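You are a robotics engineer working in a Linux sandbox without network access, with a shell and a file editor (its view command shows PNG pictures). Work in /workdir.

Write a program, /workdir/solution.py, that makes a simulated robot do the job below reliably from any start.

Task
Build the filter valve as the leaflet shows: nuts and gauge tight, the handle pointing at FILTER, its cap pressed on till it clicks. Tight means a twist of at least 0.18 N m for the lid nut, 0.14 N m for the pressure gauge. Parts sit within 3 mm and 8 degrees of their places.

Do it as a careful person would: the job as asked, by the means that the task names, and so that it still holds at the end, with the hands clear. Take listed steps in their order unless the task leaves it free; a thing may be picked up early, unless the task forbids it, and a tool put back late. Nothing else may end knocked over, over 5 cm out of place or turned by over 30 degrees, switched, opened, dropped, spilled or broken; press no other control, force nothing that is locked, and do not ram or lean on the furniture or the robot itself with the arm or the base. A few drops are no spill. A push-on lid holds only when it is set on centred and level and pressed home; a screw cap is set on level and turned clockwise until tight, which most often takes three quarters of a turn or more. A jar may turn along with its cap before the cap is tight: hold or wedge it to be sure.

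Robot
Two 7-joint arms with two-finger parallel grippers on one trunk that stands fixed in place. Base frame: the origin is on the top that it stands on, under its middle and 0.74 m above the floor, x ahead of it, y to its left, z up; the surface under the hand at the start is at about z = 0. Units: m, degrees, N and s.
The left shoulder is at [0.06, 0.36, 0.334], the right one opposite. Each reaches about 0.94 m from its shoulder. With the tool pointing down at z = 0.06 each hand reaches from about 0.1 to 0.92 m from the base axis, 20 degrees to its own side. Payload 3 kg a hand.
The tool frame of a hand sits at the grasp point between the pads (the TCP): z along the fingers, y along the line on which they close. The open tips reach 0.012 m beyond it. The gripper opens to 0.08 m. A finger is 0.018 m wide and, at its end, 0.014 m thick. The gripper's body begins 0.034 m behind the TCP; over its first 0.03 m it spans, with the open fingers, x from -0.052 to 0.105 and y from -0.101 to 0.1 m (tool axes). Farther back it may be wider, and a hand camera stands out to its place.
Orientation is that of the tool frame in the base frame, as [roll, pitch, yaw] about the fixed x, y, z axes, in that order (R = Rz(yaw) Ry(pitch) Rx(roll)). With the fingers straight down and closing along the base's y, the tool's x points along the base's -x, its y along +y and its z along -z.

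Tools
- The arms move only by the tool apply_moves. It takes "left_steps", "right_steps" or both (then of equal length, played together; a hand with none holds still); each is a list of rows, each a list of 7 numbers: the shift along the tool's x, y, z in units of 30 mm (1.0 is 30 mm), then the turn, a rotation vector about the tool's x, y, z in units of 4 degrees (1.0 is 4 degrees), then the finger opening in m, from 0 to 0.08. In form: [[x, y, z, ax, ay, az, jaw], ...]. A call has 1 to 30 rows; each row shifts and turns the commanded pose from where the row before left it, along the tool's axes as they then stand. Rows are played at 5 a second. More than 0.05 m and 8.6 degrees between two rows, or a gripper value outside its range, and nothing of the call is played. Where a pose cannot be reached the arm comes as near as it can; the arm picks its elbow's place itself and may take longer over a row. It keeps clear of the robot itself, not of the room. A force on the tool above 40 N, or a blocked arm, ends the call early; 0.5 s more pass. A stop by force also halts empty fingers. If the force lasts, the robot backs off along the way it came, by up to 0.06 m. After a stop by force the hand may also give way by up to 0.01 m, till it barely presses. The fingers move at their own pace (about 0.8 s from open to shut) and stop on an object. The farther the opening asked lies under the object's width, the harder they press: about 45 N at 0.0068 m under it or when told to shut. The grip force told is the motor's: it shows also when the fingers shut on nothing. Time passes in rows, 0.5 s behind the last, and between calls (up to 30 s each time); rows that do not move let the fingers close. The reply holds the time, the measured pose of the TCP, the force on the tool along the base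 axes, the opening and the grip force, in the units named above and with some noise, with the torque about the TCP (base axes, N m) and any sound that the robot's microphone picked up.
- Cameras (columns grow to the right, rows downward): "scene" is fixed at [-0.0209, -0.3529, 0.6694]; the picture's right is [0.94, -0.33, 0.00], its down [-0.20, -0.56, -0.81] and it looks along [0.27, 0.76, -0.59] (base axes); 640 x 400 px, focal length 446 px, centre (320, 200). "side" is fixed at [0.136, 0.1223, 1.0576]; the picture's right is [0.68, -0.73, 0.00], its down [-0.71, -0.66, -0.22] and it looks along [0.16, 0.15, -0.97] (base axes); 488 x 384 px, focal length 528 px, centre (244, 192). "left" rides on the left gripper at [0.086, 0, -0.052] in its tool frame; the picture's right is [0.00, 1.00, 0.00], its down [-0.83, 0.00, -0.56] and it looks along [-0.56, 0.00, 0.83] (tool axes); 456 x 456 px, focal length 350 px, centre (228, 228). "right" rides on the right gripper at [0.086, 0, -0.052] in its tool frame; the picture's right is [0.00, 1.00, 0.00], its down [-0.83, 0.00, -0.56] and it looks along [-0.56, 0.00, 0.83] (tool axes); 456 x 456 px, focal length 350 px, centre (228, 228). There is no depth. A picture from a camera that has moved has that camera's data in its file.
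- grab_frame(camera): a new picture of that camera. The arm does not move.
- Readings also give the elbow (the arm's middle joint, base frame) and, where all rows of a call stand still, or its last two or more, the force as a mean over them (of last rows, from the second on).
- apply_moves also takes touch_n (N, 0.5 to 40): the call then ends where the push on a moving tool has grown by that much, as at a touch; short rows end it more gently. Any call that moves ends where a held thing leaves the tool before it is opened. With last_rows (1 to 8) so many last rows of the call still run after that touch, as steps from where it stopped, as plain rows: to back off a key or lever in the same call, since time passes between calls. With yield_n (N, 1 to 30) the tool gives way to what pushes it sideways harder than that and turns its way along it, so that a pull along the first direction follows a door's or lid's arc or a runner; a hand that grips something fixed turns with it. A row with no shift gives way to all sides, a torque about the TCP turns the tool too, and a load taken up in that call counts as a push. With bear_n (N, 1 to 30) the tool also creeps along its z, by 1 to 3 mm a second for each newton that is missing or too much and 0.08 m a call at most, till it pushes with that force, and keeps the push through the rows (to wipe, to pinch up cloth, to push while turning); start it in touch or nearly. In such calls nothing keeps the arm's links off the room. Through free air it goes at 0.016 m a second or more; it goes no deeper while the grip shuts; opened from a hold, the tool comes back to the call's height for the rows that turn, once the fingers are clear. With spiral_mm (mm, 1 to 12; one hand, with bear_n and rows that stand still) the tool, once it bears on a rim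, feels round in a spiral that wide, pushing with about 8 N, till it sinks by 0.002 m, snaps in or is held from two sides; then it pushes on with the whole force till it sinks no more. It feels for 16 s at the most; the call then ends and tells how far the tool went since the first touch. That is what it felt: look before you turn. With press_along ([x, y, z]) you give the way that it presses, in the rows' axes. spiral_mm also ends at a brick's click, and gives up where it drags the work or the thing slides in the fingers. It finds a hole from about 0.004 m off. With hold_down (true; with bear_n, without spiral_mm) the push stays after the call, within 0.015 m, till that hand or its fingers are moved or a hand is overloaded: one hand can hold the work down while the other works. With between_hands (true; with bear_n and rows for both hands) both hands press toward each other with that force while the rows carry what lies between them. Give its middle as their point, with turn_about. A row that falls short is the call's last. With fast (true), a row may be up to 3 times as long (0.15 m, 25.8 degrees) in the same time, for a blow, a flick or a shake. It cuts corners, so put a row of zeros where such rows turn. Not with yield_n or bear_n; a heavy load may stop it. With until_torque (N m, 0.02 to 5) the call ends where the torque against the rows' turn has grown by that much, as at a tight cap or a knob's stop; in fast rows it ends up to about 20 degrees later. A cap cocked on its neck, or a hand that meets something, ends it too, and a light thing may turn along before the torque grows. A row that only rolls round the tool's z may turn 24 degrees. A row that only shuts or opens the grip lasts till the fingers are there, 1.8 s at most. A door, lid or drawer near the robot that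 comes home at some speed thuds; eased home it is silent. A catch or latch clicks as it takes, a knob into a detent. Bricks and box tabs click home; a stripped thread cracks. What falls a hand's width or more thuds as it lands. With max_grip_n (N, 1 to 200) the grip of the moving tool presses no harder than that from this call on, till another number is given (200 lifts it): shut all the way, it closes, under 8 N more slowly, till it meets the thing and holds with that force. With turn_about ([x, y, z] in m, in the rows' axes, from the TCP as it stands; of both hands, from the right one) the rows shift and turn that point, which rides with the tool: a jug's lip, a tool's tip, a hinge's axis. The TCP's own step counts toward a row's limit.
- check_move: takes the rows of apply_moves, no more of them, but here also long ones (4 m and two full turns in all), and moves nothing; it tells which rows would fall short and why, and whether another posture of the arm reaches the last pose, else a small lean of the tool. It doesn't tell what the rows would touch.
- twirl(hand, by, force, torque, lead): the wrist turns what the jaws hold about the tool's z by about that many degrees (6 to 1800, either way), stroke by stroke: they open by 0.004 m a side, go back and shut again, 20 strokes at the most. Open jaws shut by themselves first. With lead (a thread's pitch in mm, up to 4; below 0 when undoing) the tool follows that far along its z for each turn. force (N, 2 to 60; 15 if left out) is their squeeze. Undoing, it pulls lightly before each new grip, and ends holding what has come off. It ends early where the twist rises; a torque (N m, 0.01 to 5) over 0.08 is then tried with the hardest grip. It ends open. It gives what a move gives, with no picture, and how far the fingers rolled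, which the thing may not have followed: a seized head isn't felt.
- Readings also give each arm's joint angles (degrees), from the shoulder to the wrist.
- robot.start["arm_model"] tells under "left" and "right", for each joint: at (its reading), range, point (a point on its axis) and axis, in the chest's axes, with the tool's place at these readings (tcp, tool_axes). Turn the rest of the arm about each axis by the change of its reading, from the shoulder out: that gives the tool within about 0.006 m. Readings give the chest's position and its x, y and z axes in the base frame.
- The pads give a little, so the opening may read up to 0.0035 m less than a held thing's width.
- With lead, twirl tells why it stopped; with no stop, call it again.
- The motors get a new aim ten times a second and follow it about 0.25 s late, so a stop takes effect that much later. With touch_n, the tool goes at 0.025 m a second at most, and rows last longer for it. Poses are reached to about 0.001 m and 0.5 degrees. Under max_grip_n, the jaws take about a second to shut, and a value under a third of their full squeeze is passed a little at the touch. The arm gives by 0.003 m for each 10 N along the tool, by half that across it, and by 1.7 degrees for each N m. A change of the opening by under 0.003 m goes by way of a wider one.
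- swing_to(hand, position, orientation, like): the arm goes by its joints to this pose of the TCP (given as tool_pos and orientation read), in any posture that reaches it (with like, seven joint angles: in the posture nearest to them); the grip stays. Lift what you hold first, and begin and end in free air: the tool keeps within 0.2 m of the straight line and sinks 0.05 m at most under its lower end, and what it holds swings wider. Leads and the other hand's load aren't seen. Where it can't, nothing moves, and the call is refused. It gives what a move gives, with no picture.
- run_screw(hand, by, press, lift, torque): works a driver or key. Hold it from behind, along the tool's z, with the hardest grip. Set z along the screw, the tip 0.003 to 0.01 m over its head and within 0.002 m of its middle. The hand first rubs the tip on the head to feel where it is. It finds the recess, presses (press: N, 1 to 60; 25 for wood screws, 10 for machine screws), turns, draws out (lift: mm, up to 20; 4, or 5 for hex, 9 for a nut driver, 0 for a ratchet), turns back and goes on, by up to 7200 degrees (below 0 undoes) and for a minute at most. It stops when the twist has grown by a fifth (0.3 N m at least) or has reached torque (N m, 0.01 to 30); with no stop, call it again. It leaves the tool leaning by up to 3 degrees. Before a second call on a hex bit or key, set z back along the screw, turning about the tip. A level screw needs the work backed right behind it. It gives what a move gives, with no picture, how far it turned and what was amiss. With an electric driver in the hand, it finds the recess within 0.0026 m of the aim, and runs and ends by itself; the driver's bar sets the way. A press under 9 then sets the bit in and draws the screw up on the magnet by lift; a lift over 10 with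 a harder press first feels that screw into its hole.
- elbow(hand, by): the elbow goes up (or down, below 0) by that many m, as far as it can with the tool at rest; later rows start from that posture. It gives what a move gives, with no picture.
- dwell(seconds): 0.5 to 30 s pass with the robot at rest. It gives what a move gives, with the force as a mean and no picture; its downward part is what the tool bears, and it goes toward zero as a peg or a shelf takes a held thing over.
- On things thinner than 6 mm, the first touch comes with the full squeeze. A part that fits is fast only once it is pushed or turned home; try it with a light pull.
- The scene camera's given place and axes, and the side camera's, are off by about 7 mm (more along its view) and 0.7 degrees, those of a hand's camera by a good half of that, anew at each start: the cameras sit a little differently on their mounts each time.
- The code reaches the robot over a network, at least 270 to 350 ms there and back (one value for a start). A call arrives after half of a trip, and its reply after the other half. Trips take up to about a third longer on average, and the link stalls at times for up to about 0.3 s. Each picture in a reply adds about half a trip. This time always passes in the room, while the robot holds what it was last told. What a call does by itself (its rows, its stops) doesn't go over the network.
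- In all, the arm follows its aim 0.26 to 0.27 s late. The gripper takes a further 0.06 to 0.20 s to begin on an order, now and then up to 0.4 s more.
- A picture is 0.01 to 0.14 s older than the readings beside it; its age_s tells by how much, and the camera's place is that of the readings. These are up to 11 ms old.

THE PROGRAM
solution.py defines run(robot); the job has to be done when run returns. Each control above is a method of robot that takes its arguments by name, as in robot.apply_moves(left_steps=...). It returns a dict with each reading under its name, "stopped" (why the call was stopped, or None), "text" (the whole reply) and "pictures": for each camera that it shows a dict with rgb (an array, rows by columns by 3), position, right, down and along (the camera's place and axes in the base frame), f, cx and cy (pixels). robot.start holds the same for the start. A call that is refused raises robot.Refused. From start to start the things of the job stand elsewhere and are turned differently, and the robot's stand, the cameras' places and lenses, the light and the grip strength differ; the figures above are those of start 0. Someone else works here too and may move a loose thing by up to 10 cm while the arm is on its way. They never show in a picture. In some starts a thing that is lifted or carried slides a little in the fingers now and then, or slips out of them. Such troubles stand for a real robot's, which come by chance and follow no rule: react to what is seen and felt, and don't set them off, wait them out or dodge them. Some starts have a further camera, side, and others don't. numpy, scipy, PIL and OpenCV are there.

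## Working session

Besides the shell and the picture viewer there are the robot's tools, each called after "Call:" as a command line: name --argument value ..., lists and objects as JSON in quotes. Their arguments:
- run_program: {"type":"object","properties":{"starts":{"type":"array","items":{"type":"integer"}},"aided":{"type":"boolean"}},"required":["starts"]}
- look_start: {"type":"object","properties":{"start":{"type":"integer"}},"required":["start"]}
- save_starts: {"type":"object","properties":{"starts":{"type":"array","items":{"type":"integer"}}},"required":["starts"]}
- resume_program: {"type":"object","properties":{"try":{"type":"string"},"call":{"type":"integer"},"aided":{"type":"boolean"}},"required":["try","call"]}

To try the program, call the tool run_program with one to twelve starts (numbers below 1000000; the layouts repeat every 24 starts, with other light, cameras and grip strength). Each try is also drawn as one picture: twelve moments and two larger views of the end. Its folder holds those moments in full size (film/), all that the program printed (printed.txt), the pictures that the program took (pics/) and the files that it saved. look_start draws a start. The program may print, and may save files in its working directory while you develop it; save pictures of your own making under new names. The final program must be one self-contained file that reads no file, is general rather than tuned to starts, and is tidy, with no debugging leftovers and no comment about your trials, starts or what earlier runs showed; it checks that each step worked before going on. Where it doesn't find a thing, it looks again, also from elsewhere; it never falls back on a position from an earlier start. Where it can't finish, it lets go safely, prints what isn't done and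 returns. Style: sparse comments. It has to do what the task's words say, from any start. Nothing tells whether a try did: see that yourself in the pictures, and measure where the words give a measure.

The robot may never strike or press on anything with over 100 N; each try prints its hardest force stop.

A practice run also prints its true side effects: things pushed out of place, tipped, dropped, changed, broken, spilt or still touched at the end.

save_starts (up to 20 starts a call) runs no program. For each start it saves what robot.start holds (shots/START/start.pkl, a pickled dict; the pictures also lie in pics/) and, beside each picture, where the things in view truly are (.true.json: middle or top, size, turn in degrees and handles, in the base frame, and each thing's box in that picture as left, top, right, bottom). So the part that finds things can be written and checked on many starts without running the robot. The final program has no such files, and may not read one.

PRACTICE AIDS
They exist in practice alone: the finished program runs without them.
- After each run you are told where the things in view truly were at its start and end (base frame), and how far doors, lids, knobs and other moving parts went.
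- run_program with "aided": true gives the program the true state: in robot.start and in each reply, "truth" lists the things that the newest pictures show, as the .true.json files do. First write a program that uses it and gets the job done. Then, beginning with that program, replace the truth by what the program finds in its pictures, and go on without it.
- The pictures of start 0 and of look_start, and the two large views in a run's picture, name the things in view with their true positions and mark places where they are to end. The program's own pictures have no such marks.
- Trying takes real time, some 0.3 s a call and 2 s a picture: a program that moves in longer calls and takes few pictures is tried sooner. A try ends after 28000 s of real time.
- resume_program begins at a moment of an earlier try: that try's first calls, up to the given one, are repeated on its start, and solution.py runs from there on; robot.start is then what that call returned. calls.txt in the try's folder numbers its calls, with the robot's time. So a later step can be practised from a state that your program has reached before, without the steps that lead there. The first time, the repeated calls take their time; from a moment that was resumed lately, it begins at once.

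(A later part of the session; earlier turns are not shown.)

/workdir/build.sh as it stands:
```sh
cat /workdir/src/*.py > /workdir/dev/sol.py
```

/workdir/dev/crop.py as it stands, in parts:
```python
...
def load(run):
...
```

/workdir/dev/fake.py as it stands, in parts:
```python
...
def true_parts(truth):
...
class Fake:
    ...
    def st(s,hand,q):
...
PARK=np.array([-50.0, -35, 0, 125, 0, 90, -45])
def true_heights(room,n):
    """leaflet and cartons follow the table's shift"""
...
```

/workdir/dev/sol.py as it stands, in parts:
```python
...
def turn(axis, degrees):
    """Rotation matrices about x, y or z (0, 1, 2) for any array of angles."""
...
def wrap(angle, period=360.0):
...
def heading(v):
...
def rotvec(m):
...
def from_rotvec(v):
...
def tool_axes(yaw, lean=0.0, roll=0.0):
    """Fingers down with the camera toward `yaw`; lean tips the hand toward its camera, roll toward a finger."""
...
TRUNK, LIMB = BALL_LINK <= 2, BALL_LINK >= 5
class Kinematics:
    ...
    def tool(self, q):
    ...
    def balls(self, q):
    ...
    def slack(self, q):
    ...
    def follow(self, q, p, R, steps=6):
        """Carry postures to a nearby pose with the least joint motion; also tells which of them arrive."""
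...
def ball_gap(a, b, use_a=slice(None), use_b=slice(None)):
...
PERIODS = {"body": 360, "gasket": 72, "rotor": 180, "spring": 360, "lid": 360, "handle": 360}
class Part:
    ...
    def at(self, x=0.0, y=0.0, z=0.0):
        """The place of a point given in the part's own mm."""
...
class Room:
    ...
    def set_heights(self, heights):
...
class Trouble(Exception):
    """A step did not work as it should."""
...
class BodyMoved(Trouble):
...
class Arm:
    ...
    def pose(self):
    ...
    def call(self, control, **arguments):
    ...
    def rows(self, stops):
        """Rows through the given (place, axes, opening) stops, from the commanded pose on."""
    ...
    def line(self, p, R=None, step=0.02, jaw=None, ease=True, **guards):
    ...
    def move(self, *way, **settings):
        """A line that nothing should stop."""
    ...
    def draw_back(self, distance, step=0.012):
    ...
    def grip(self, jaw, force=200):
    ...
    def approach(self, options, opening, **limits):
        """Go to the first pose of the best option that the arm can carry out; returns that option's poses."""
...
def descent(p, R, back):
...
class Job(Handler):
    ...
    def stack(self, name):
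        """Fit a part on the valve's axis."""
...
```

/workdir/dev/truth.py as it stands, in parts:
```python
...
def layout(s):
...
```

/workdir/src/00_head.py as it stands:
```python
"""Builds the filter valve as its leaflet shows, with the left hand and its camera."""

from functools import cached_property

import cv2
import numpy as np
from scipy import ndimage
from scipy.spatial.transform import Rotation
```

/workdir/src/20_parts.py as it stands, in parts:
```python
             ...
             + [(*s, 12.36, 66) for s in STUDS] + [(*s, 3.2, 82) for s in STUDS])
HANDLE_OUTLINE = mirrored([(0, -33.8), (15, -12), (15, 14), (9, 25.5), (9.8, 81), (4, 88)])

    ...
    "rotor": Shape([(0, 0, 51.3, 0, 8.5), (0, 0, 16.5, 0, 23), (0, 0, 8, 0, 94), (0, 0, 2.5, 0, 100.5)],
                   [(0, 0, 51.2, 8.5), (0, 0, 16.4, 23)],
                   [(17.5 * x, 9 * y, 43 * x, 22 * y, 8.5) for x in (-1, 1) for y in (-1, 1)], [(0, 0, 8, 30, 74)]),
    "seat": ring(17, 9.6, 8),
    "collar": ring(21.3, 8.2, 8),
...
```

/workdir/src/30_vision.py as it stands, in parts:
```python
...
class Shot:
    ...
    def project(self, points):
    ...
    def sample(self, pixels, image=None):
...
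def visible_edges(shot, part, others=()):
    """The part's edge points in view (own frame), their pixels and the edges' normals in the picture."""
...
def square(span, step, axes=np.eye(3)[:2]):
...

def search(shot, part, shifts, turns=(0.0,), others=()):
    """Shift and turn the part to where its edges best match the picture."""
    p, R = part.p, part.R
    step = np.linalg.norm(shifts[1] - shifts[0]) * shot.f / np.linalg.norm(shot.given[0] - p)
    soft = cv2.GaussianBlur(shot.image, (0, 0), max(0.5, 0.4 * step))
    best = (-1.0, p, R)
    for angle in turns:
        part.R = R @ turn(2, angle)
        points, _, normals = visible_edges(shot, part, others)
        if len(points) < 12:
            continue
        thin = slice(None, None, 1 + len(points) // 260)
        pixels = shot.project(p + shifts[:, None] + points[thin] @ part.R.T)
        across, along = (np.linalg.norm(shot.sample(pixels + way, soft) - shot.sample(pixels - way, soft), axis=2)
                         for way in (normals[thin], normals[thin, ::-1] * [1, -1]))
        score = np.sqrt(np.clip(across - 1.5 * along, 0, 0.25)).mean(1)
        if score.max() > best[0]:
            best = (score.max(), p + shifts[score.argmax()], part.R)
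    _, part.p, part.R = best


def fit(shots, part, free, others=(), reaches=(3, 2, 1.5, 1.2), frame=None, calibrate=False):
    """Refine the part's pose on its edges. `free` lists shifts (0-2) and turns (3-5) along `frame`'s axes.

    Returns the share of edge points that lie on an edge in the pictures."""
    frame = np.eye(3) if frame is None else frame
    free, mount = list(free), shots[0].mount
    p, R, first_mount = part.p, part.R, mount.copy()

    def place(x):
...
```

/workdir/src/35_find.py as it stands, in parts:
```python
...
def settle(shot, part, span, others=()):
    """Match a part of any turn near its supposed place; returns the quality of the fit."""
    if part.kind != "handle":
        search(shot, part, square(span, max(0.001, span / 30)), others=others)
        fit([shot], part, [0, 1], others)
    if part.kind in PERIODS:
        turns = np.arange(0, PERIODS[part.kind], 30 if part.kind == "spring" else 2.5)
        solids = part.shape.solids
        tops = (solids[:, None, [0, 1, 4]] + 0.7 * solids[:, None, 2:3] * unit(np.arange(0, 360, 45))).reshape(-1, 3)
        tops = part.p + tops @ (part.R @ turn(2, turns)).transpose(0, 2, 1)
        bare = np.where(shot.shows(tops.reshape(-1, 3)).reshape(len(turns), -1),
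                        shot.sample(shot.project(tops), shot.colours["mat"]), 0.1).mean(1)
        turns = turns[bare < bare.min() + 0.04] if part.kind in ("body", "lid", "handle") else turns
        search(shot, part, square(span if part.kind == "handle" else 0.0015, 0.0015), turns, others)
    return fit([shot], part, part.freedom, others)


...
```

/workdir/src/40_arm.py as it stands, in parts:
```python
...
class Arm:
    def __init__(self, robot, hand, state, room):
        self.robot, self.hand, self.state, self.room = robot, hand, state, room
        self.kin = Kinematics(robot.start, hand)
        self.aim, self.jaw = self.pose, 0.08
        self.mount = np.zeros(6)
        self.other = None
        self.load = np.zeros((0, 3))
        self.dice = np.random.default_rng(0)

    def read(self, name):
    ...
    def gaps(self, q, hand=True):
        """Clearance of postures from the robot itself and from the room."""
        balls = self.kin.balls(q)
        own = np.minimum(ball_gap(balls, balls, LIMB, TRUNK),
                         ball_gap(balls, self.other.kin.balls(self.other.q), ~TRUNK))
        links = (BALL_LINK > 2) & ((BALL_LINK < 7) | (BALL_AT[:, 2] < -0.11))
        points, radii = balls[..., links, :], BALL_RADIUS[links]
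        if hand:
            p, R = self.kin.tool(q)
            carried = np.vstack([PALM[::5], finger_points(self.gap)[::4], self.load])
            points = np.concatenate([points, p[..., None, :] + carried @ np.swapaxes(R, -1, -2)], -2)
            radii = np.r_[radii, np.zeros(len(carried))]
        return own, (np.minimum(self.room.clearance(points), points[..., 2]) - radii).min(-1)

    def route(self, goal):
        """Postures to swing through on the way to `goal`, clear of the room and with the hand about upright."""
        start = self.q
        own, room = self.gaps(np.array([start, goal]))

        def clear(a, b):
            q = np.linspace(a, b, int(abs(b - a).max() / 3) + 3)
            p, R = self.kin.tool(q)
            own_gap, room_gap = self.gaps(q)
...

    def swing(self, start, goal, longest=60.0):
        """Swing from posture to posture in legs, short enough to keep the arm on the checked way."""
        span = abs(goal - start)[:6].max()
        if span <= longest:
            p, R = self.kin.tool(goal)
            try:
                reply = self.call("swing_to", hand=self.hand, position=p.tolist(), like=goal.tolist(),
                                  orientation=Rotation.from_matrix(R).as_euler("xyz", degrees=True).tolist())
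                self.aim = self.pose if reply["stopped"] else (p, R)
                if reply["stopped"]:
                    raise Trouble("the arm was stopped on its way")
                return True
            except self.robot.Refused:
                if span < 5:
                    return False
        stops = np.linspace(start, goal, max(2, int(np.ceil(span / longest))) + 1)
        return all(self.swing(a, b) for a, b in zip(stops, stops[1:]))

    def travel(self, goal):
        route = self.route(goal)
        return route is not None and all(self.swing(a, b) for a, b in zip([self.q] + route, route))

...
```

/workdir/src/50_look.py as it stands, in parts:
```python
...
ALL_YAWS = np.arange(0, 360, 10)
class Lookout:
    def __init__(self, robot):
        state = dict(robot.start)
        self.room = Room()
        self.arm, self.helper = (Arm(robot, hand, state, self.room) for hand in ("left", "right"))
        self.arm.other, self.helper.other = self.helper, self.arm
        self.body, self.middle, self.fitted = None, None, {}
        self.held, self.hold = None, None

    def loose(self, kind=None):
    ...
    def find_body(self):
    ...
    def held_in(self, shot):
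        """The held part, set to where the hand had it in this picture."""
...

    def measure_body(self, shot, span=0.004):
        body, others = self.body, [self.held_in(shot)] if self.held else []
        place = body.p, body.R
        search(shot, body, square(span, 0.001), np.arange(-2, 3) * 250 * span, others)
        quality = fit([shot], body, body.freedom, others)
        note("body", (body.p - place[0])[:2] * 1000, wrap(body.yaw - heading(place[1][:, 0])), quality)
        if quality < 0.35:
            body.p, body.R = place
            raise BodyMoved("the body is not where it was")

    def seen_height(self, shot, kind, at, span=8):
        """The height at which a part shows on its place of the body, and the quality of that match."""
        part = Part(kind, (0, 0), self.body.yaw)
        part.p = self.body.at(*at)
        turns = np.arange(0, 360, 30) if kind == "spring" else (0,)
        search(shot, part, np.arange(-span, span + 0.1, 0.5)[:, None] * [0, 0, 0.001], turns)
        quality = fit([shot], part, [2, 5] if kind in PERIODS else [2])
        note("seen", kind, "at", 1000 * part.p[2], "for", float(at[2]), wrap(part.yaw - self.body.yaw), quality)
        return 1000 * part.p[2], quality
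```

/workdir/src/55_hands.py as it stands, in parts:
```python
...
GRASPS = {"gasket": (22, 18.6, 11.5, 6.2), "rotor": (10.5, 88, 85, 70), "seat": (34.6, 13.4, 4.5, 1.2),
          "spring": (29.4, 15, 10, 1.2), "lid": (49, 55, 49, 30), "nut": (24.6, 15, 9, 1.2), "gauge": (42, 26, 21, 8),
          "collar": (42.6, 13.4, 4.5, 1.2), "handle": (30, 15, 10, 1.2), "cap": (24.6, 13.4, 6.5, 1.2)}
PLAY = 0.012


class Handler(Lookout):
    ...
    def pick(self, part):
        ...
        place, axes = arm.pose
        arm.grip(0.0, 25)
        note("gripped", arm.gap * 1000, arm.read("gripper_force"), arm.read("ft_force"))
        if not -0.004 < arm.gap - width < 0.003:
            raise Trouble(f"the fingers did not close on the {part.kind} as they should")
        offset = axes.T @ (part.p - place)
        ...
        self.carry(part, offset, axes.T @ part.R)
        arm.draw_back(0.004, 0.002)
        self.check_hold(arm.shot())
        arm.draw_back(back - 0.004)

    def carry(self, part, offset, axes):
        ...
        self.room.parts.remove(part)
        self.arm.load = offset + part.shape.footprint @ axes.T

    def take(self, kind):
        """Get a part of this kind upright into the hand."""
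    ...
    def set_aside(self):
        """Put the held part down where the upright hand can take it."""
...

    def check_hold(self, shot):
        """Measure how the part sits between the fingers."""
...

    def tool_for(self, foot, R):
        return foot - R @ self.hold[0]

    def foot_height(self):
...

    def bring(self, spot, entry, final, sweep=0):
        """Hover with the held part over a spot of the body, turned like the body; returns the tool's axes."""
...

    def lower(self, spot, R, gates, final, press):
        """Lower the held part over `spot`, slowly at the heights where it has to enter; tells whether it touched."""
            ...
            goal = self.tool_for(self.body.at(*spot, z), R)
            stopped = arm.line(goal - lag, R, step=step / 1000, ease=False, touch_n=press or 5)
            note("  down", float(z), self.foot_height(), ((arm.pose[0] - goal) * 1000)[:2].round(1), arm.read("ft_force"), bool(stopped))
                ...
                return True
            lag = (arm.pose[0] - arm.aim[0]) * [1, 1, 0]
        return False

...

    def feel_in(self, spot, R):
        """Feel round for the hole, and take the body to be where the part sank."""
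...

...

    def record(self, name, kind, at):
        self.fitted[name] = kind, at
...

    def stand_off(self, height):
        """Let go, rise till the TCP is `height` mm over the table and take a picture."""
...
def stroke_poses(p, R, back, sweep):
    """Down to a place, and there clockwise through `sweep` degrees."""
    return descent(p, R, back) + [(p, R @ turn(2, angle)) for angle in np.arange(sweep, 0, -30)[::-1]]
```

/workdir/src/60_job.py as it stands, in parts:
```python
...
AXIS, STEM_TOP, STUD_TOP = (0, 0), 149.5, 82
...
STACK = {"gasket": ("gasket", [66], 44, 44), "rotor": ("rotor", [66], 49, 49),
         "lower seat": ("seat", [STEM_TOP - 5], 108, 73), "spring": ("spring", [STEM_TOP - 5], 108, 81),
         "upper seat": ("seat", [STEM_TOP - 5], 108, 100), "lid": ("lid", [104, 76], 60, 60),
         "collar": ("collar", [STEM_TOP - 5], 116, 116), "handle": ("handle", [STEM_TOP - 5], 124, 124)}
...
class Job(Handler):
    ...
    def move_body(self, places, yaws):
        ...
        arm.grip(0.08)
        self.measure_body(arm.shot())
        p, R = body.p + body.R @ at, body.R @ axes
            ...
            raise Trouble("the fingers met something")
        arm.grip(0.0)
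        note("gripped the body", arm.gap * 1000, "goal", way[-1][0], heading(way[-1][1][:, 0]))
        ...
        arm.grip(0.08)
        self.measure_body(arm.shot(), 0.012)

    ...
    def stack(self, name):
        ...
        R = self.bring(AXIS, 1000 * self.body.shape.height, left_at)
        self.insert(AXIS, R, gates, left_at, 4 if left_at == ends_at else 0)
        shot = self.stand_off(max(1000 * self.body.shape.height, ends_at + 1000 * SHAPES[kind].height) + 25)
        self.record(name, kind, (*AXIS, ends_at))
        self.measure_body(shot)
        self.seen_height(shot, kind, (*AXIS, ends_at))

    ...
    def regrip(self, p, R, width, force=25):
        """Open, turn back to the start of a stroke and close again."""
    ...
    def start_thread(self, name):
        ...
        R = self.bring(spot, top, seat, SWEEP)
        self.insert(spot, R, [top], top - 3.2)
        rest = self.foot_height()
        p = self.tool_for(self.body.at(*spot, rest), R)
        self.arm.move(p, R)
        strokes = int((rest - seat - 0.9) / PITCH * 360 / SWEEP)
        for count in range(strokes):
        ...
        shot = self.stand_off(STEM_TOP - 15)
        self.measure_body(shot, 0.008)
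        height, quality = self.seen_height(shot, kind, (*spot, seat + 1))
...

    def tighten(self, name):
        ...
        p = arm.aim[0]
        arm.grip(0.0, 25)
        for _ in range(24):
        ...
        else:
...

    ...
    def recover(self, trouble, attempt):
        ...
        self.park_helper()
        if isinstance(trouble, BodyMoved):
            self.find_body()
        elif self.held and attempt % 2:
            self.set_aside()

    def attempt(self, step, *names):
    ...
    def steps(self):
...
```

```bash
cd /workdir; python - <<'E'
import re
def sub(path,a,b,n=1):
    s=open(path).read(); assert s.count(a)>=1,(path,a); open(path,'w').write(s.replace(a,b) if n==0 else s.replace(a,b,n))
P='src/20_parts.py'
sub(P,'''                   [(0, 0, 51.2, 8.5), (0, 0, 16.4, 23)],
                   [(17.5 * x, 9 * y, 43 * x, 22 * y, 8.5) for x in (-1, 1) for y in (-1, 1)], [(0, 0, 8, 30, 74)]),''',
'''                   [(0, 0, 51.2, 8.5), (0, 0, 16.4, 23)],
                   [(x0 * x, y0 * y, x1 * x, y1 * y, z) for x0, y0, x1, y1, z in SECTOR for x in (-1, 1) for y in (-1, 1)],
                   [(0, 0, 7.7, 30, 74)]),''')
sub(P,'''HANDLE_OUTLINE =''','''SECTOR = [(17.5, 9, 42, 22.3, 8.5), (42, 22.3, 47.5, 0, 8.5), (21, 7, 41, 17.5, 15.5)]
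HANDLE_OUTLINE =''')
A='src/40_arm.py'
sub(A,'''        own = np.minimum(ball_gap(balls, balls, LIMB, TRUNK),
                         ball_gap(balls, self.other.kin.balls(self.other.q), ~TRUNK))''',
'''        own = np.minimum(ball_gap(balls, balls, LIMB, TRUNK) - 0.042,
                         ball_gap(balls, self.other.kin.balls(self.other.q), ~TRUNK))''')
s=open(A).read()
i=s.index('    def route(self, goal):'); j=s.index('    def swing(self')
new='''    def margins(self, q, ends):
        """How much more clearance than needed the postures have; near the `ends` of a way less is needed."""
        own, room = self.gaps(q)
        need, p = 0.04, self.kin.tool(q)[0]
        for end, own_gap, gap in ends:
            need = np.minimum(need, min(gap - 0.004, 0.8 * gap) + 0.25 * np.linalg.norm(p - end, axis=-1))
        return np.stack([own - min(0.015, *(own_gap - 0.003 for _, own_gap, _ in ends)), room - need], -1)

    def clear(self, a, b, ends):
        q = np.linspace(a, b, int(abs(b - a).max() / 3) + 3)
        return self.margins(q, ends).min() > 0 and self.kin.tool(q)[1][:, 2, 2].max() < -0.6

    def route(self, goal, ends):
        """Postures to swing through on the way to `goal`, clear of the room and with the hand about upright."""
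        def branch(tree, toward, count):
            """A new leaf: straight above the root at first, later a random one that tends up and to the other end."""
            if count < 3:
                p, R = self.kin.tool(tree[0][0])
                return tree[0] + [self.kin.follow(tree[0], p + [0, 0, 0.06 * (count + 1)], R)[0][0]]
            stem = tree[self.dice.integers(len(tree))]
            leaves = stem[-1] + self.dice.normal(size=(max(4, 400 // count), 7)) * self.dice.uniform(6, 30)
            p, R = self.kin.tool(leaves)
            merit = (np.minimum(p[:, 2], 0.26) - 0.4 * R[:, 2, 2] - np.linalg.norm(leaves - toward, axis=1) / 1000
                     - (self.kin.slack(leaves).min(1) < 4))
            return stem + [leaves[merit.argmax()]]

        start = self.q
        if self.clear(start, goal, ends):
            return [start, goal]
        trees = [[start]], [[goal]]
        for count in range(500):
            side = count % 2
            new = branch(trees[side], (goal, start)[side], count // 2)
            if self.kin.slack(new[-1]).min() < 3 or not self.clear(*new[-2:], ends):
                continue
            trees[side].append(new)
            for near in sorted(trees[1 - side], key=lambda way: np.linalg.norm(way[-1] - new[-1]))[:3]:
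                if self.clear(new[-1], near[-1], ends):
                    return self.shorten(near + new[::-1] if side else new + near[::-1], ends)
        return None

    def shorten(self, way, ends, allowed=lambda a, b: True):
        short = [way[0]]
        while len(way) > 1:
            way = way[next(k for k in range(len(way) - 1, 0, -1)
                           if k == 1 or (allowed(way[0], way[k]) and self.clear(way[0], way[k], ends))):]
            short.append(way[0])
        return short

    def level_out(self, way, ends):
        """Bend a way so that the load is carried upright and low, in short legs; None if that is not clear."""
        def faults(q):
            p, R = self.kin.tool(q)
            lowest = p[..., 2] + R[..., 2, :] @ self.load.mean(0)
            return np.concatenate([40 * (R @ self.upward)[..., :2], 70 * (lowest[..., None] - 0.07),
                                   1200 * np.minimum(self.margins(q, ends) - 0.012, 0),
                                   2 * np.minimum(self.kin.slack(q) - 7, 0)], -1)

        def length(a, b):
            return max(abs((b - a) * [1, 1, 1, 1, 1, 1, 0.4]).max(), 200 * np.linalg.norm(np.subtract(*self.kin.tool([a, b])[0])))

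        q = np.vstack([np.linspace(a, b, int(length(a, b) / 8) + 2)[:-1] for a, b in zip(way, way[1:])] + [way[-1]])
        count = len(q) - 2
        spring = np.kron(np.diff(np.eye(count + 2), 1, axis=0), np.diag([0.6] * 6 + [0.25]))
        for damping in np.linspace(0.1, 2, 30 if count else 0):
            f = faults(q[1:-1, None] + 0.5 * np.eye(8, 7, -1))
            J = np.vstack([linalg.block_diag(*((f[:, 1:] - f[:, :1]) / 0.5).transpose(0, 2, 1)), spring[:, 7:-7]])
            step = np.linalg.solve(J.T @ J + damping * np.eye(7 * count), J.T @ np.r_[f[:, 0].ravel(), spring @ q.ravel()])
            q[1:-1] -= step.reshape(-1, 7) / max(1, abs(step).max() / 6)
        if all(self.clear(a, b, ends) for a, b in zip(q, q[1:])):
            return self.shorten(list(q), ends, lambda a, b: length(a, b) < 26)
        return None

'''
s=s[:i]+new+s[j:]
s=s.replace('''        route = self.route(goal)
        return route is not None and all(self.swing(a, b) for a, b in zip([self.q] + route, route))''',
'''        both = np.array([self.q, goal])
        ends = list(zip(self.kin.tool(both)[0], *self.gaps(both)))
        way = self.route(goal, ends)
        if way and len(self.load):
            way = self.level_out(way, ends) or way
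        return way is not None and all(self.swing(a, b) for a, b in zip(way, way[1:]))''')
s=s.replace('''        self.load = np.zeros((0, 3))
        self.dice''','''        self.load, self.upward = np.zeros((0, 3)), None
        self.dice''')
open(A,'w').write(s)
sub('src/00_head.py','from scipy import ndimage','from scipy import linalg, ndimage')
sub('src/55_hands.py','''        self.arm.load = offset + part.shape.footprint @ axes.T
''','''        self.arm.load, self.arm.upward = offset + part.shape.footprint @ axes.T, axes[:, 2]
''')
E
sh build.sh; cd dev; cat t19.py; cat truth.py
```

```text
from fake import *
import sys
class Stop(Exception): pass
for n in map(int,sys.argv[1:]):
    r=Fake(n); J=Job(r); A=J.arm; A.state.update(r.st('right',PARK)); J.room.parts=true_parts(layout(n)); J.room.set_heights(true_heights(J.room,n))
    J.body=b=[p for p in J.room.parts if p.kind=='body'][0]; J.middle=b.p; out=[]; t0=time.time()
    def play(stops,arm,**k):
        q=arm.q[None]
        for p,R,j in stops: q,ok=arm.kin.follow(q,p,R,2)
        arm.state.update(r.st(arm.hand,q[0])); arm.aim,arm.jaw=stops[-1][:2],stops[-1][2]
        arm.state[arm.hand+'_finger_gap']=arm.jaw or W[0]
    W=[0]
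    A.play=lambda s,**k:play(s,A); J.helper.play=lambda s,**k:play(s,J.helper); A.shot=lambda:None; J.measure_body=lambda *a:None
    sol.note=lambda *a:out.append('%s %s %d'%(a[0][:3],a[3].round(2),a[4])) if a[0]=='gripped the body' else None
    try:
        W[0]=.005; J.make_room()
        for k in list(STACK)[:6]: J.record(k,STACK[k][0],(0,0,STACK[k][3]))
        J.room.parts=[p for p in J.room.parts if p.kind not in('gasket','rotor','seat','spring','lid')]
        W[0]=.049; out.append('|'); J.make_room(); out.append('|')
        for k in THREADS:
            if k!='gauge': J.record(k,'nut',(*THREADS[k][1],75))
        J.room.parts=[p for p in J.room.parts if p.kind!='nut']
        for h in HOLDS:
            g=J.helper.grip
            def grip(j,f=200): W[0]=HOLDS[h][1]/1000; g(j,f); W[0]=.049
            J.helper.grip=grip; J.steady(h); J.helper.grip=g
            for name in HOLDS[h][2]:
                f=A.plans(J.turning_options(name),.036); out.append('%.1f'%f[0][0] if f else 'XXX')
    except Trouble as e: out.append('TROUBLE '+str(e))
    print(n,b.p[:2].round(2),*out,'%.0fs'%(time.time()-t0))
import json,glob,pickle,numpy as np
def layout(s):
    T={}
    for f in glob.glob(f'/workdir/shots/{s}/pics/*.true.json'):
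        for t in json.load(open(f))['things']: T[(t['name'],tuple(t['centre']))]=t
    return list(T.values())
if __name__=='__main__':
    for s in range(24):
        L=layout(s)
        near=[(t['name'].split()[-1],round(float(np.hypot(t['centre'][0]-.06,t['centre'][1]-.36)),2)) for t in L if np.hypot(t['centre'][0]-.06,t['centre'][1]-.36)<.22]
        b=[t for t in L if 'body' in t['name']][0]
        print(s,b['centre'][:2],b['yaw'],' '.join(f'{a}:{c}' for a,c in near), {t['foot_top_z'][0] for t in L},{t['tilt'] for t in L})
    for t in layout(20): print(t['name'],t['centre'][:2],t['yaw'],end='; ')
```

```bash
cd /workdir; python - <<'E'
def sub(path,a,b,n=1):
    s=open(path).read(); assert s.count(a)>=1,(path,a); open(path,'w').write(s.replace(a,b) if n==0 else s.replace(a,b,n))
def between(path,a,b,new):
    s=open(path).read(); i=s.index(a); j=s.index(b,i); open(path,'w').write(s[:i]+new+s[j:])
H='src/55_hands.py'
sub(H,'arm.grip(0.0, 25)','arm.grip(0.0)')
sub(H,'''        arm.draw_back(0.004, 0.002)
        self.check_hold(arm.shot())
        arm.draw_back(back - 0.004)
''','''        self.learn_hold(arm.shot())
        arm.draw_back(back)
''')
between(H,'    def check_hold(self, shot):','    def tool_for(','''    def seen_hold(self, shot, hold, span=0.0):
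        """How the part shows between the fingers, matched from `hold` on; and the quality of the match."""
        part, (p, R) = self.held, shot.tool
        part.p, part.R = p + R @ hold[0], R @ hold[1]
        level = part.R @ turn(2, heading(part.R.T @ R[:, 1]) - 90)
        if span:
            tilts = [part.R.T @ from_rotvec(angle * R[:, 1]) @ part.R for angle in np.arange(-12, 13, 2)]
            search(shot, part, square(span, 0.0006, R.T[::2]), tilts, pivot=GRASPS[part.kind][2] / 1000)
        if part.kind in PERIODS:
            spins = np.arange(-180, 180, 15) if part.kind == "spring" else np.arange(-15, 16, 1.5) * bool(span)
            search(shot, part, square(0.0006, 0.0006, R.T[::2]), turn(2, np.unique(spins)))
        quality = fit([shot], part, [0, 1, 2, 4] + [5] * (part.kind in PERIODS), frame=level)
        return (R.T @ (part.p - p), R.T @ part.R), quality

    def learn_hold(self, shot):
        """Remember how the part shows in the fingers while it still stands on the table."""
        self.looks = seen, quality = self.seen_hold(shot, self.hold)
        if self.held.kind in PERIODS:
            self.hold = self.hold[0], self.hold[1] @ turn(2, heading((self.hold[1].T @ seen[1])[:, 0]))
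        note("hold", self.held.kind, self.hold[0] * 1000, "seen", (seen[0] - self.hold[0]) * 1000, rotvec(seen[1] @ self.hold[1].T).round(1), quality)

    def check_hold(self, shot):
        """Follow the part if it has slid in the fingers."""
        before, usual = self.looks
        seen, quality = self.seen_hold(shot, before)
        if quality < 0.9 * usual:
            seen, quality = max((seen, quality), self.seen_hold(shot, before, 0.006), key=lambda match: match[1])
        shift, twist = seen[0] - before[0], seen[1] @ before[1].T
        note("slid", self.held.kind, shift * 1000, rotvec(twist).round(1), quality, usual)
        if quality < 0.5 * usual:
            raise Trouble(f"the {self.held.kind} does not sit in the fingers as it should")
        if np.linalg.norm(shift) < 0.0007 and abs(rotvec(twist)[1]) < 1.5:
            shift, twist = 0.0, from_rotvec(rotvec(twist) * [0, 0, 1])
        self.hold, self.looks = (self.hold[0] + shift, twist @ self.hold[1]), (seen, usual)

''')
between(H,'    def bring(self','    def lower(','''    def level(self, R):
        """The tool's axes nearest to R in which the held part is upright and turned like the body."""
        axes = R @ self.hold[1]
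        yaw = heading((axes[:, 0] + np.cross(axes[:, 1], [0, 0, 1])))
        if self.held.kind in KEYED:
            yaw += wrap(self.body.yaw - yaw, PERIODS[self.held.kind])
        return turn(2, yaw) @ self.hold[1].T

    def bring(self, spot, entry, final, sweep=0):
        """Hover with the held part over a spot of the body, turned like the body; returns the tool's axes."""
        arm, body, kind = self.arm, self.body, self.held.kind
        yaws = body.yaw + np.arange(0, 360, PERIODS[kind]) if kind in KEYED else ALL_YAWS
        options = [(stroke_poses(self.tool_for(body.at(*spot, final), R), R, (entry - final + 22) / 1000, sweep), 0.0)
                   for R in turn(2, yaws) @ self.hold[1].T]
        R = arm.approach(options, arm.gap + PLAY, skip=[body] * (not sweep))[0][1]
        arm.move(*arm.aim)
        shot = arm.shot()
        self.check_hold(shot)
        self.measure_body(shot)
        return self.level(R)

''')
sub(H,'PLAY = 0.012\n','PLAY = 0.012\nKEYED = ("gasket", "rotor", "lid", "handle")\n')
sub(H,'touch_n=press or 5)','touch_n=8)')
sub(H,'''            lag = (arm.pose[0] - arm.aim[0]) * [1, 1, 0]
''','''            lag = 0.5 * (arm.pose[0] - arm.aim[0]) * [1, 1, 0]
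''')
between(H,'    def feel_in(','    def record(','''    def bear(self, R, angles=(0, 0, 0, 0), **how):
        """Bear on the held part, turning it by the given angles; tells whether it sank."""
        arm, before = self.arm, self.foot_height()
        foot = arm.aim[0] + arm.aim[1] @ self.hold[0]
        stops = [(self.tool_for(foot, axes), axes, arm.jaw) for axes in turn(2, angles) @ R]
        arm.call("apply_moves", **arm.rows(stops), **how)
        arm.aim = arm.pose
        note("  bore", str(how), float(angles[-1]), before, self.foot_height(), (arm.pose[0] + arm.pose[1] @ self.hold[0] - foot)[:2] * 1000, rotvec(arm.pose[1] @ R.T).round(1), arm.read("ft_force"))
        return self.foot_height() < before - 1.2

    def coax(self, R, centred):
        """Get a stuck part to sink: by giving way, by turning it to and fro, or by feeling round for the hole."""
        if self.bear(R, bear_n=8, yield_n=2):
            return True
        if centred:
            for first, last in ((0, 3), (3, -3), (-3, 7), (7, -7), (-7, 0)):
                if self.bear(R, np.linspace(first, last, abs(last - first) + 1), bear_n=3):
                    return True
        return self.bear(R, (0, 0), bear_n=8, spiral_mm=3)

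    def insert(self, spot, R, gates, final, press=True):
        """Lower the held part till it rests at `final` mm, or with no `press` till it is there in free air."""
        arm, kind = self.arm, self.held.kind
        for _ in range(4):
            touched = self.lower(spot, R, gates, final, press)
            if press and not touched:
                raise Trouble(f"the {kind} met nothing where it should rest")
            if self.foot_height() > final + 1.5:
                if not self.coax(R, kind in ("gasket", "lid", "handle") and self.foot_height() < gates[0] - 4):
                    break
                p, axes = arm.pose
                self.body.p = self.body.p + (p + axes @ self.hold[0] - self.body.at(*spot)) * [1, 1, 0]
                R = turn(2, rotvec(axes @ R.T)[2]) @ R
            if self.foot_height() < final + 1.5:
                return R
        raise Trouble(f"the {kind} did not go into its place")

''')
sub(H,'''    return descent(p, R, back) + [(p, R @ turn(2, angle)) for angle in np.arange(sweep, 0, -30)[::-1]]''',
'''    return [(p + [0, 0, back], R)] + [(p, turn(2, -angle) @ R) for angle in np.arange(0, sweep + 1, 30)]''')
V='src/30_vision.py'
between(V,'def search(','def fit(','''def search(shot, part, shifts, turns=(np.eye(3),), others=(), pivot=0.0):
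    """Shift the part, and turn it about a point of its axis, to where its edges best match the picture."""
    p, R = part.p, part.R
    step = np.linalg.norm(shifts[1] - shifts[0]) * shot.f / np.linalg.norm(shot.given[0] - p)
    soft = cv2.GaussianBlur(shot.image, (0, 0), max(0.5, 0.4 * step))
    best = (-1.0, p, R)
    for change in turns:
        part.R = R @ change
        part.p = p + pivot * (R - part.R)[:, 2]
        points, _, normals = visible_edges(shot, part, others)
        if len(points) < 12:
            continue
        thin = slice(None, None, 1 + len(points) // 260)
        pixels = shot.project(part.p + shifts[:, None] + points[thin] @ part.R.T)
        across, along = (np.linalg.norm(shot.sample(pixels + way, soft) - shot.sample(pixels - way, soft), axis=2)
                         for way in (normals[thin], normals[thin, ::-1] * [1, -1]))
        score = np.sqrt(np.clip(across - 1.5 * along, 0, 0.25)).mean(1)
        if score.max() > best[0]:
            best = (score.max(), part.p + shifts[score.argmax()], part.R)
    _, part.p, part.R = best


''')
sub('src/35_find.py','0.0015, 0.0015), turns, others)','0.0015, 0.0015), turn(2, turns), others)')
L='src/50_look.py'
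between(L,'    def measure_body(','    def seen_height(','''    def measure_body(self, shot):
        """Match the body near where it was, and farther off if that does not fit well."""
        body, others = self.body, [self.held_in(shot)] if self.held else []
        place, best = (body.p, body.R), (0.0, body.p, body.R)
        for span, step, swing in ((0.003, 0.001, 2), (0.015, 0.0015, 16)):
            body.p, body.R = place
            search(shot, body, square(span, step), turn(2, np.arange(-swing, swing + 1, 1000 * step)), others)
            best = max(best, (fit([shot], body, body.freedom, others), body.p, body.R), key=lambda match: match[0])
            if best[0] > 0.62:
                break
        quality, body.p, body.R = best
        note("body", (body.p - place[0])[:2] * 1000, wrap(body.yaw - heading(place[1][:, 0])), quality)
        if quality < 0.42:
            body.p, body.R = place
            raise BodyMoved("the body is not where it was")

''')
sub(L,'''        turns = np.arange(0, 360, 30) if kind == "spring" else (0,)''','''        turns = turn(2, np.arange(0, 360, 30 if kind == "spring" else 360))''')
sub(L,'self.held, self.hold = None, None','self.held, self.hold, self.looks = None, None, None')
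J='src/60_job.py'
sub(J,'self.measure_body(arm.shot(), 0.012)','self.measure_body(arm.shot())')
sub(J,'self.measure_body(shot, 0.008)','self.measure_body(shot)')
sub(J,'4 if left_at == ends_at else 0)','left_at == ends_at)')
sub(J,'''        self.insert(spot, R, [top], top - 3.2)
        rest = self.foot_height()
        p = self.tool_for(self.body.at(*spot, rest), R)
        self.arm.move(p, R)
''','''        R = self.insert(spot, R, [top], top - 3.2)
        rest = self.foot_height()
        p, R = self.body.at(*spot, rest + GRASPS[kind][1]), tool_axes(heading(R[:, 0]))
        self.regrip(p, R, GRASPS[kind][0])
''')
sub(J,'''        if isinstance(trouble, BodyMoved):
            self.find_body()
        elif self.held and attempt % 2:
            self.set_aside()''','''        if self.held and (attempt % 2 or isinstance(trouble, BodyMoved)):
            self.set_aside()
        if isinstance(trouble, BodyMoved):
            self.find_body()''')
E
sh build.sh; cat > dev/kfake.py <<'E'
from fake import *
import sys
def make(n,verbose=False):
    r=Fake(n); J=Job(r); A=J.arm; A.state.update(r.st('right',PARK)); J.room.parts=true_parts(layout(n)); J.room.set_heights(true_heights(J.room,n))
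    J.body=b=[p for p in J.room.parts if p.kind=='body'][0]; J.middle=b.p; out=[]; W=[0]
    def play(stops,arm,**k):
        q=arm.q[None]
        for p,R,j in stops: q,ok=arm.kin.follow(q,p,R,1)
        arm.state.update(r.st(arm.hand,q[0])); arm.aim,arm.jaw=stops[-1][:2],stops[-1][2]
        f=sys._getframe(2)
        if not arm.jaw and arm.gap>arm.shut+1e-9:
            while f.f_code.co_name not in('pick','move_body','steady','start_thread','tighten'): f=f.f_back
            w=f.f_locals.get('width',24.6); arm.shut=w/1000 if w>1 else w
        arm.state[arm.hand+'_finger_gap']=arm.jaw or arm.shut
    for a in(A,J.helper): a.shut=0; a.play=lambda s,a=a,**k:play(s,a); a.shot=lambda:None
    J.measure_body=J.check_hold=J.learn_hold=J.final_turn=lambda *a:None; J.seen_height=lambda s,k,at,*a:(at[2],.9); sol.settle=lambda *a:.9
    J.stroke=lambda *a,**k:True
    def lower(spot,R,gates,final,press):
        A.line(J.tool_for(b.at(*spot,final),R),R,ease=False); return bool(press)
    J.lower=lower
    def cap():
        J.take('cap'); R=J.bring(AXIS,STEM_TOP,142); lower(AXIS,R,0,142,1); J.stand_off(190)
    J.press_cap=cap
    sw=r.swing_to; stat=[]
    def swing_to(hand,position,orientation,like):
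        if J.held:
            q=np.linspace(A.q,like,6); p,R=A.kin.tool(q); stat.append((np.degrees(np.arccos((R@A.upward)[:,2].clip(-1,1))).max(),p[:,2].max()))
        return sw(hand,position,orientation,like)
    r.swing_to=swing_to
    def note(*a):
        if a[0]=='gripped the body': out.append('MOVE%s %d'%(a[3][:2].round(2),a[4]))
        if a[0]=='located' and a[-1]>1: out.append('tilt%d'%round(a[-1]))
        if a[0]=='TROUBLE': out.append('!'+a[-1][:28])
    sol.note=note
    return r,J,out,stat
if __name__=='__main__':
  sol.TRIES=2
  for n in map(int,sys.argv[1:]):
    r,J,out,stat=make(n); t0=time.time()
    for label,step,*names in J.steps()[1:]:
        stat.clear(); k=len(out)
        try: J.attempt(step,*names)
        except Trouble as e:
            out.append('FAILED '+label)
            if label in STACK or label=='cap': J.held=None; J.arm.load=np.zeros((0,3)); J.room.parts=[p for p in J.room.parts if p.kind!=label.split()[-1] or p is not J.loose(p.kind)[0]]; label!='cap' and J.record(label,STACK[label][0],(0,0,STACK[label][3]))
            else: break
        if stat: out.append('%s:%d/%d°/%d;'%(label.split()[-1][:3],len(stat),max(s[0] for s in stat),100*max(s[1] for s in stat)))
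    print(n,J.middle[:2].round(2),*out,'swings',r.swings,'%.0fs'%(time.time()-t0),flush=True)
E
cd dev; export OMP_NUM_THREADS=1 OPENBLAS_NUM_THREADS=1; (timeout 550 python kfake.py 14 5 0 1 > o1.txt 2>&1 &  timeout 550 python kfake.py 2 8 3 4 > o2.txt 2>&1; wait); cat o1.txt o2.txt
```

```text
14 [0.38 0.62] gas:3/48°/29; rot:5/45°/31; sea:4/3°/20; spr:4/30°/24; !no way for the arm to get th !no way for the arm to get th FAILED upper seat lid:5/2°/25; tilt10 !the fingers did not close on tilt10 !the fingers did not close on FAILED nut 1 swings 45 7s
5 [0.38 0.6 ] gas:2/37°/20; rot:5/52°/35; sea:5/40°/27; !no way for the arm to get th !no way for the arm to get th FAILED spring sea:2/0°/24; lid:2/0°/28; !the fingers did not close on !the fingers did not close on FAILED nut 1 swings 39 8s
0 [0.45 0.54] tilt20 gas:10/3°/15; rot:5/13°/27; sea:2/0°/24; spr:3/0°/24; sea:4/30°/24; lid:2/0°/28; MOVE[0.38 0.62] -66 !the fingers did not close on !the fingers did not close on FAILED nut 1 swings 55 10s
1 [0.32 0.57] tilt10 gas:15/6°/14; !no way for the arm to get th !no way for the arm to get th FAILED rotor sea:2/7°/23; spr:2/41°/23; !no way for the arm to get th !no way for the arm to get th FAILED upper seat lid:3/0°/28; tilt10 !the fingers did not close on tilt10 !the fingers did not close on FAILED nut 1 swings 38 7s
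2 [0.37 0.28] gas:3/2°/14; rot:6/3°/22; tilt10 sea:5/13°/27; spr:5/31°/30; sea:3/52°/31; lid:7/2°/25; !the fingers did not close on !the fingers did not close on FAILED nut 1 swings 55 10s
8 [0.38 0.59] gas:3/45°/27; tilt10 rot:11/12°/25; sea:4/45°/30; spr:3/0°/24; sea:2/1°/24; lid:2/7°/27; !the fingers did not close on !the fingers did not close on FAILED nut 1 swings 48 9s
3 [0.33 0.62] tilt10 gas:6/34°/23; tilt10 rot:14/12°/21; sea:2/0°/24; tilt10 spr:5/0°/24; sea:3/0°/24; lid:3/5°/27; tilt10 !the fingers did not close on tilt10 !the fingers did not close on FAILED nut 1 swings 66 11s
4 [0.33 0.62] tilt10 gas:7/43°/24; tilt20 rot:13/11°/25; sea:4/39°/36; spr:2/3°/24; tilt20 sea:8/3°/24; lid:3/0°/28; !the fingers did not close on !the fingers did not close on FAILED nut 1 swings 68 12s
```

```bash
cd /workdir/dev; sed -i 's/if not arm.jaw and arm.gap>arm.shut+1e-9:/if not arm.jaw and not arm.was:/; s/        arm.state\[arm.hand+._finger_gap.\]=arm.jaw or arm.shut/        arm.state[arm.hand+"_finger_gap"]=arm.jaw or arm.shut; arm.was=not arm.jaw/; s/a.shut=0;/a.shut=0; a.was=False;/' kfake.py; cat > t23.py <<'E'
from kfake import *
np.set_printoptions(precision=0,suppress=True,linewidth=200)
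r,J,out,stat=make(int(sys.argv[1])); A=J.arm
lo=A.level_out; cl=A.clear
def level_out(way,ends):
    L=[]
    def clear(a,b,e): L.append((a,b)); cl(a,b,e); return True if len(L)<0 else cl(a,b,e)
    import inspect
    def spy(a,b,e):
        f=sys._getframe(2)
        if 'q' in f.f_locals and not L: L.append(f.f_locals['q'].copy())
        return cl(a,b,e)
    A.clear=spy; res=lo(way,ends); A.clear=cl
    if res is None:
        q=L[0]; p,R=A.kin.tool(q); m=A.margins(q,ends)
        print('FAIL',[(round(e[1],3),round(e[2],3)) for e in ends])
        for k in range(len(q)): print(q[k],p[k]*1000,round(np.degrees(np.arccos(-R[k,2,2].clip(-1,1)))),m[k]*1000)
        raise SystemExit
    return res
A.level_out=level_out
for label,step,*names in J.steps()[1:]: J.attempt(step,*names)
E
python t23.py 14;  python t23.py 5
```

```text
FAIL [(np.float64(0.046), np.float64(0.051)), (np.float64(0.074), np.float64(0.027))]
[-57.  13.  50. 157. 146. -18. -96.] [282. 430.  79.] 0 [31. 11.]
[ -54.   12.   51.  158.  144.  -18. -100.] [283. 416.  79.] 1 [27. 12.]
[ -51.   13.   52.  159.  142.  -17. -104.] [283. 403.  76.] 1 [16. 12.]
[ -47.   13.   52.  159.  140.  -18. -108.] [288. 392.  76.] 1 [12. 12.]
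[ -44.   13.   52.  158.  137.  -18. -112.] [295. 384.  76.] 2 [12. 12.]
[ -42.   13.   51.  159.  134.  -18. -116.] [299. 385.  77.] 3 [12. 12.]
[ -39.   12.   50.  158.  129.  -18. -120.] [316. 388.  81.] 5 [14. 11.]
[ -36.   13.   48.  158.  123.  -18. -124.] [333. 391.  80.] 7 [13. 12.]
[ -32.   13.   45.  157.  116.  -18. -128.] [353. 391.  80.] 9 [12. 11.]
[ -28.   12.   44.  157.  106.  -16. -131.] [385. 374.  86.] 12 [11. 11.]
[ -25.   11.   41.  158.   93.  -11. -135.] [413. 363.  88.] 14 [12.  2.]
[ -25.    8.   38.  160.   78.   -6. -137.] [421. 366.  89.] 14 [12.  2.]
[ -26.    6.   35.  164.   65.   -1. -136.] [405. 377.  81.] 12 [11. -0.]
[ -27.    3.   35.  167.   55.    3. -136.] [392. 369.  82.] 10 [10.  2.]
[ -29.    1.   35.  168.   47.    6. -134.] [392. 367.  85.] 9 [19.  6.]
[ -30.   -0.   35.  168.   39.    9. -132.] [396. 368.  90.] 8 [25. 10.]
[ -32.   -1.   33.  167.   33.   12. -130.] [396. 376.  93.] 7 [25. 13.]
[ -33.   -2.   32.  167.   27.   14. -128.] [396. 388.  97.] 5 [26. 17.]
[ -34.   -4.   29.  167.   22.   16. -126.] [394. 405. 100.] 4 [26. 22.]
[ -35.   -4.   26.  167.   17.   17. -124.] [391. 424. 104.] 3 [27. 20.]
[ -36.   -5.   23.  165.   13.   20. -122.] [398. 447. 114.] 3 [32. 12.]
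[ -36.   -5.   19.  162.    9.   23. -119.] [408. 476. 126.] 2 [39. 11.]
[ -39.   -5.   13.  158.    6.   25. -117.] [417. 542. 150.] 3 [50. 12.]
[ -41.   -3.    7.  156.    3.   26. -115.] [397. 589. 145.] 2 [54. 12.]
[ -41.   -0.    3.  154.    2.   25. -113.] [384. 616. 135.] 1 [58. 12.]
[ -40.    2.    1.  154.   -0.   24. -111.] [380. 620. 123.] 0 [59.  5.]
FAIL [(np.float64(0.035), np.float64(0.051)), (np.float64(0.037), np.float64(0.027))]
[-48.  11.  52. 159. 147. -17.  21.] [282. 383.  79.] 0 [20. 11.]
[-55.  12.  61. 159. 143. -18.  20.] [288. 381.  84.] 1 [13. 17.]
[-63.  12.  71. 159. 139. -18.  19.] [307. 379.  93.] 4 [12. 22.]
[-70.   8.  82. 158. 134. -16.  17.] [343. 369. 108.] 10 [11. 30.]
[-78.  -1.  96. 156. 124.  -6.  16.] [407. 347. 128.] 21 [11. 40.]
[-86. -17. 107. 154. 104.  11.  15.] [462. 317. 124.] 23 [10. 12.]
[-93. -30. 108. 153.  86.  26.  14.] [469. 346.  98.] 14 [11. 12.]
[-100.  -39.  103.  153.   77.   38.   13.] [451. 430.  96.] 6 [12. 11.]
[-109.  -46.   92.  148.   71.   47.   12.] [455. 537. 148.] 7 [35.  8.]
[-115.  -51.   91.  150.   72.   55.   10.] [410. 576. 140.] 3 [27. 11.]
[-120.  -57.   93.  151.   75.   60.    9.] [376. 596. 123.] 0 [22.  5.]
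```

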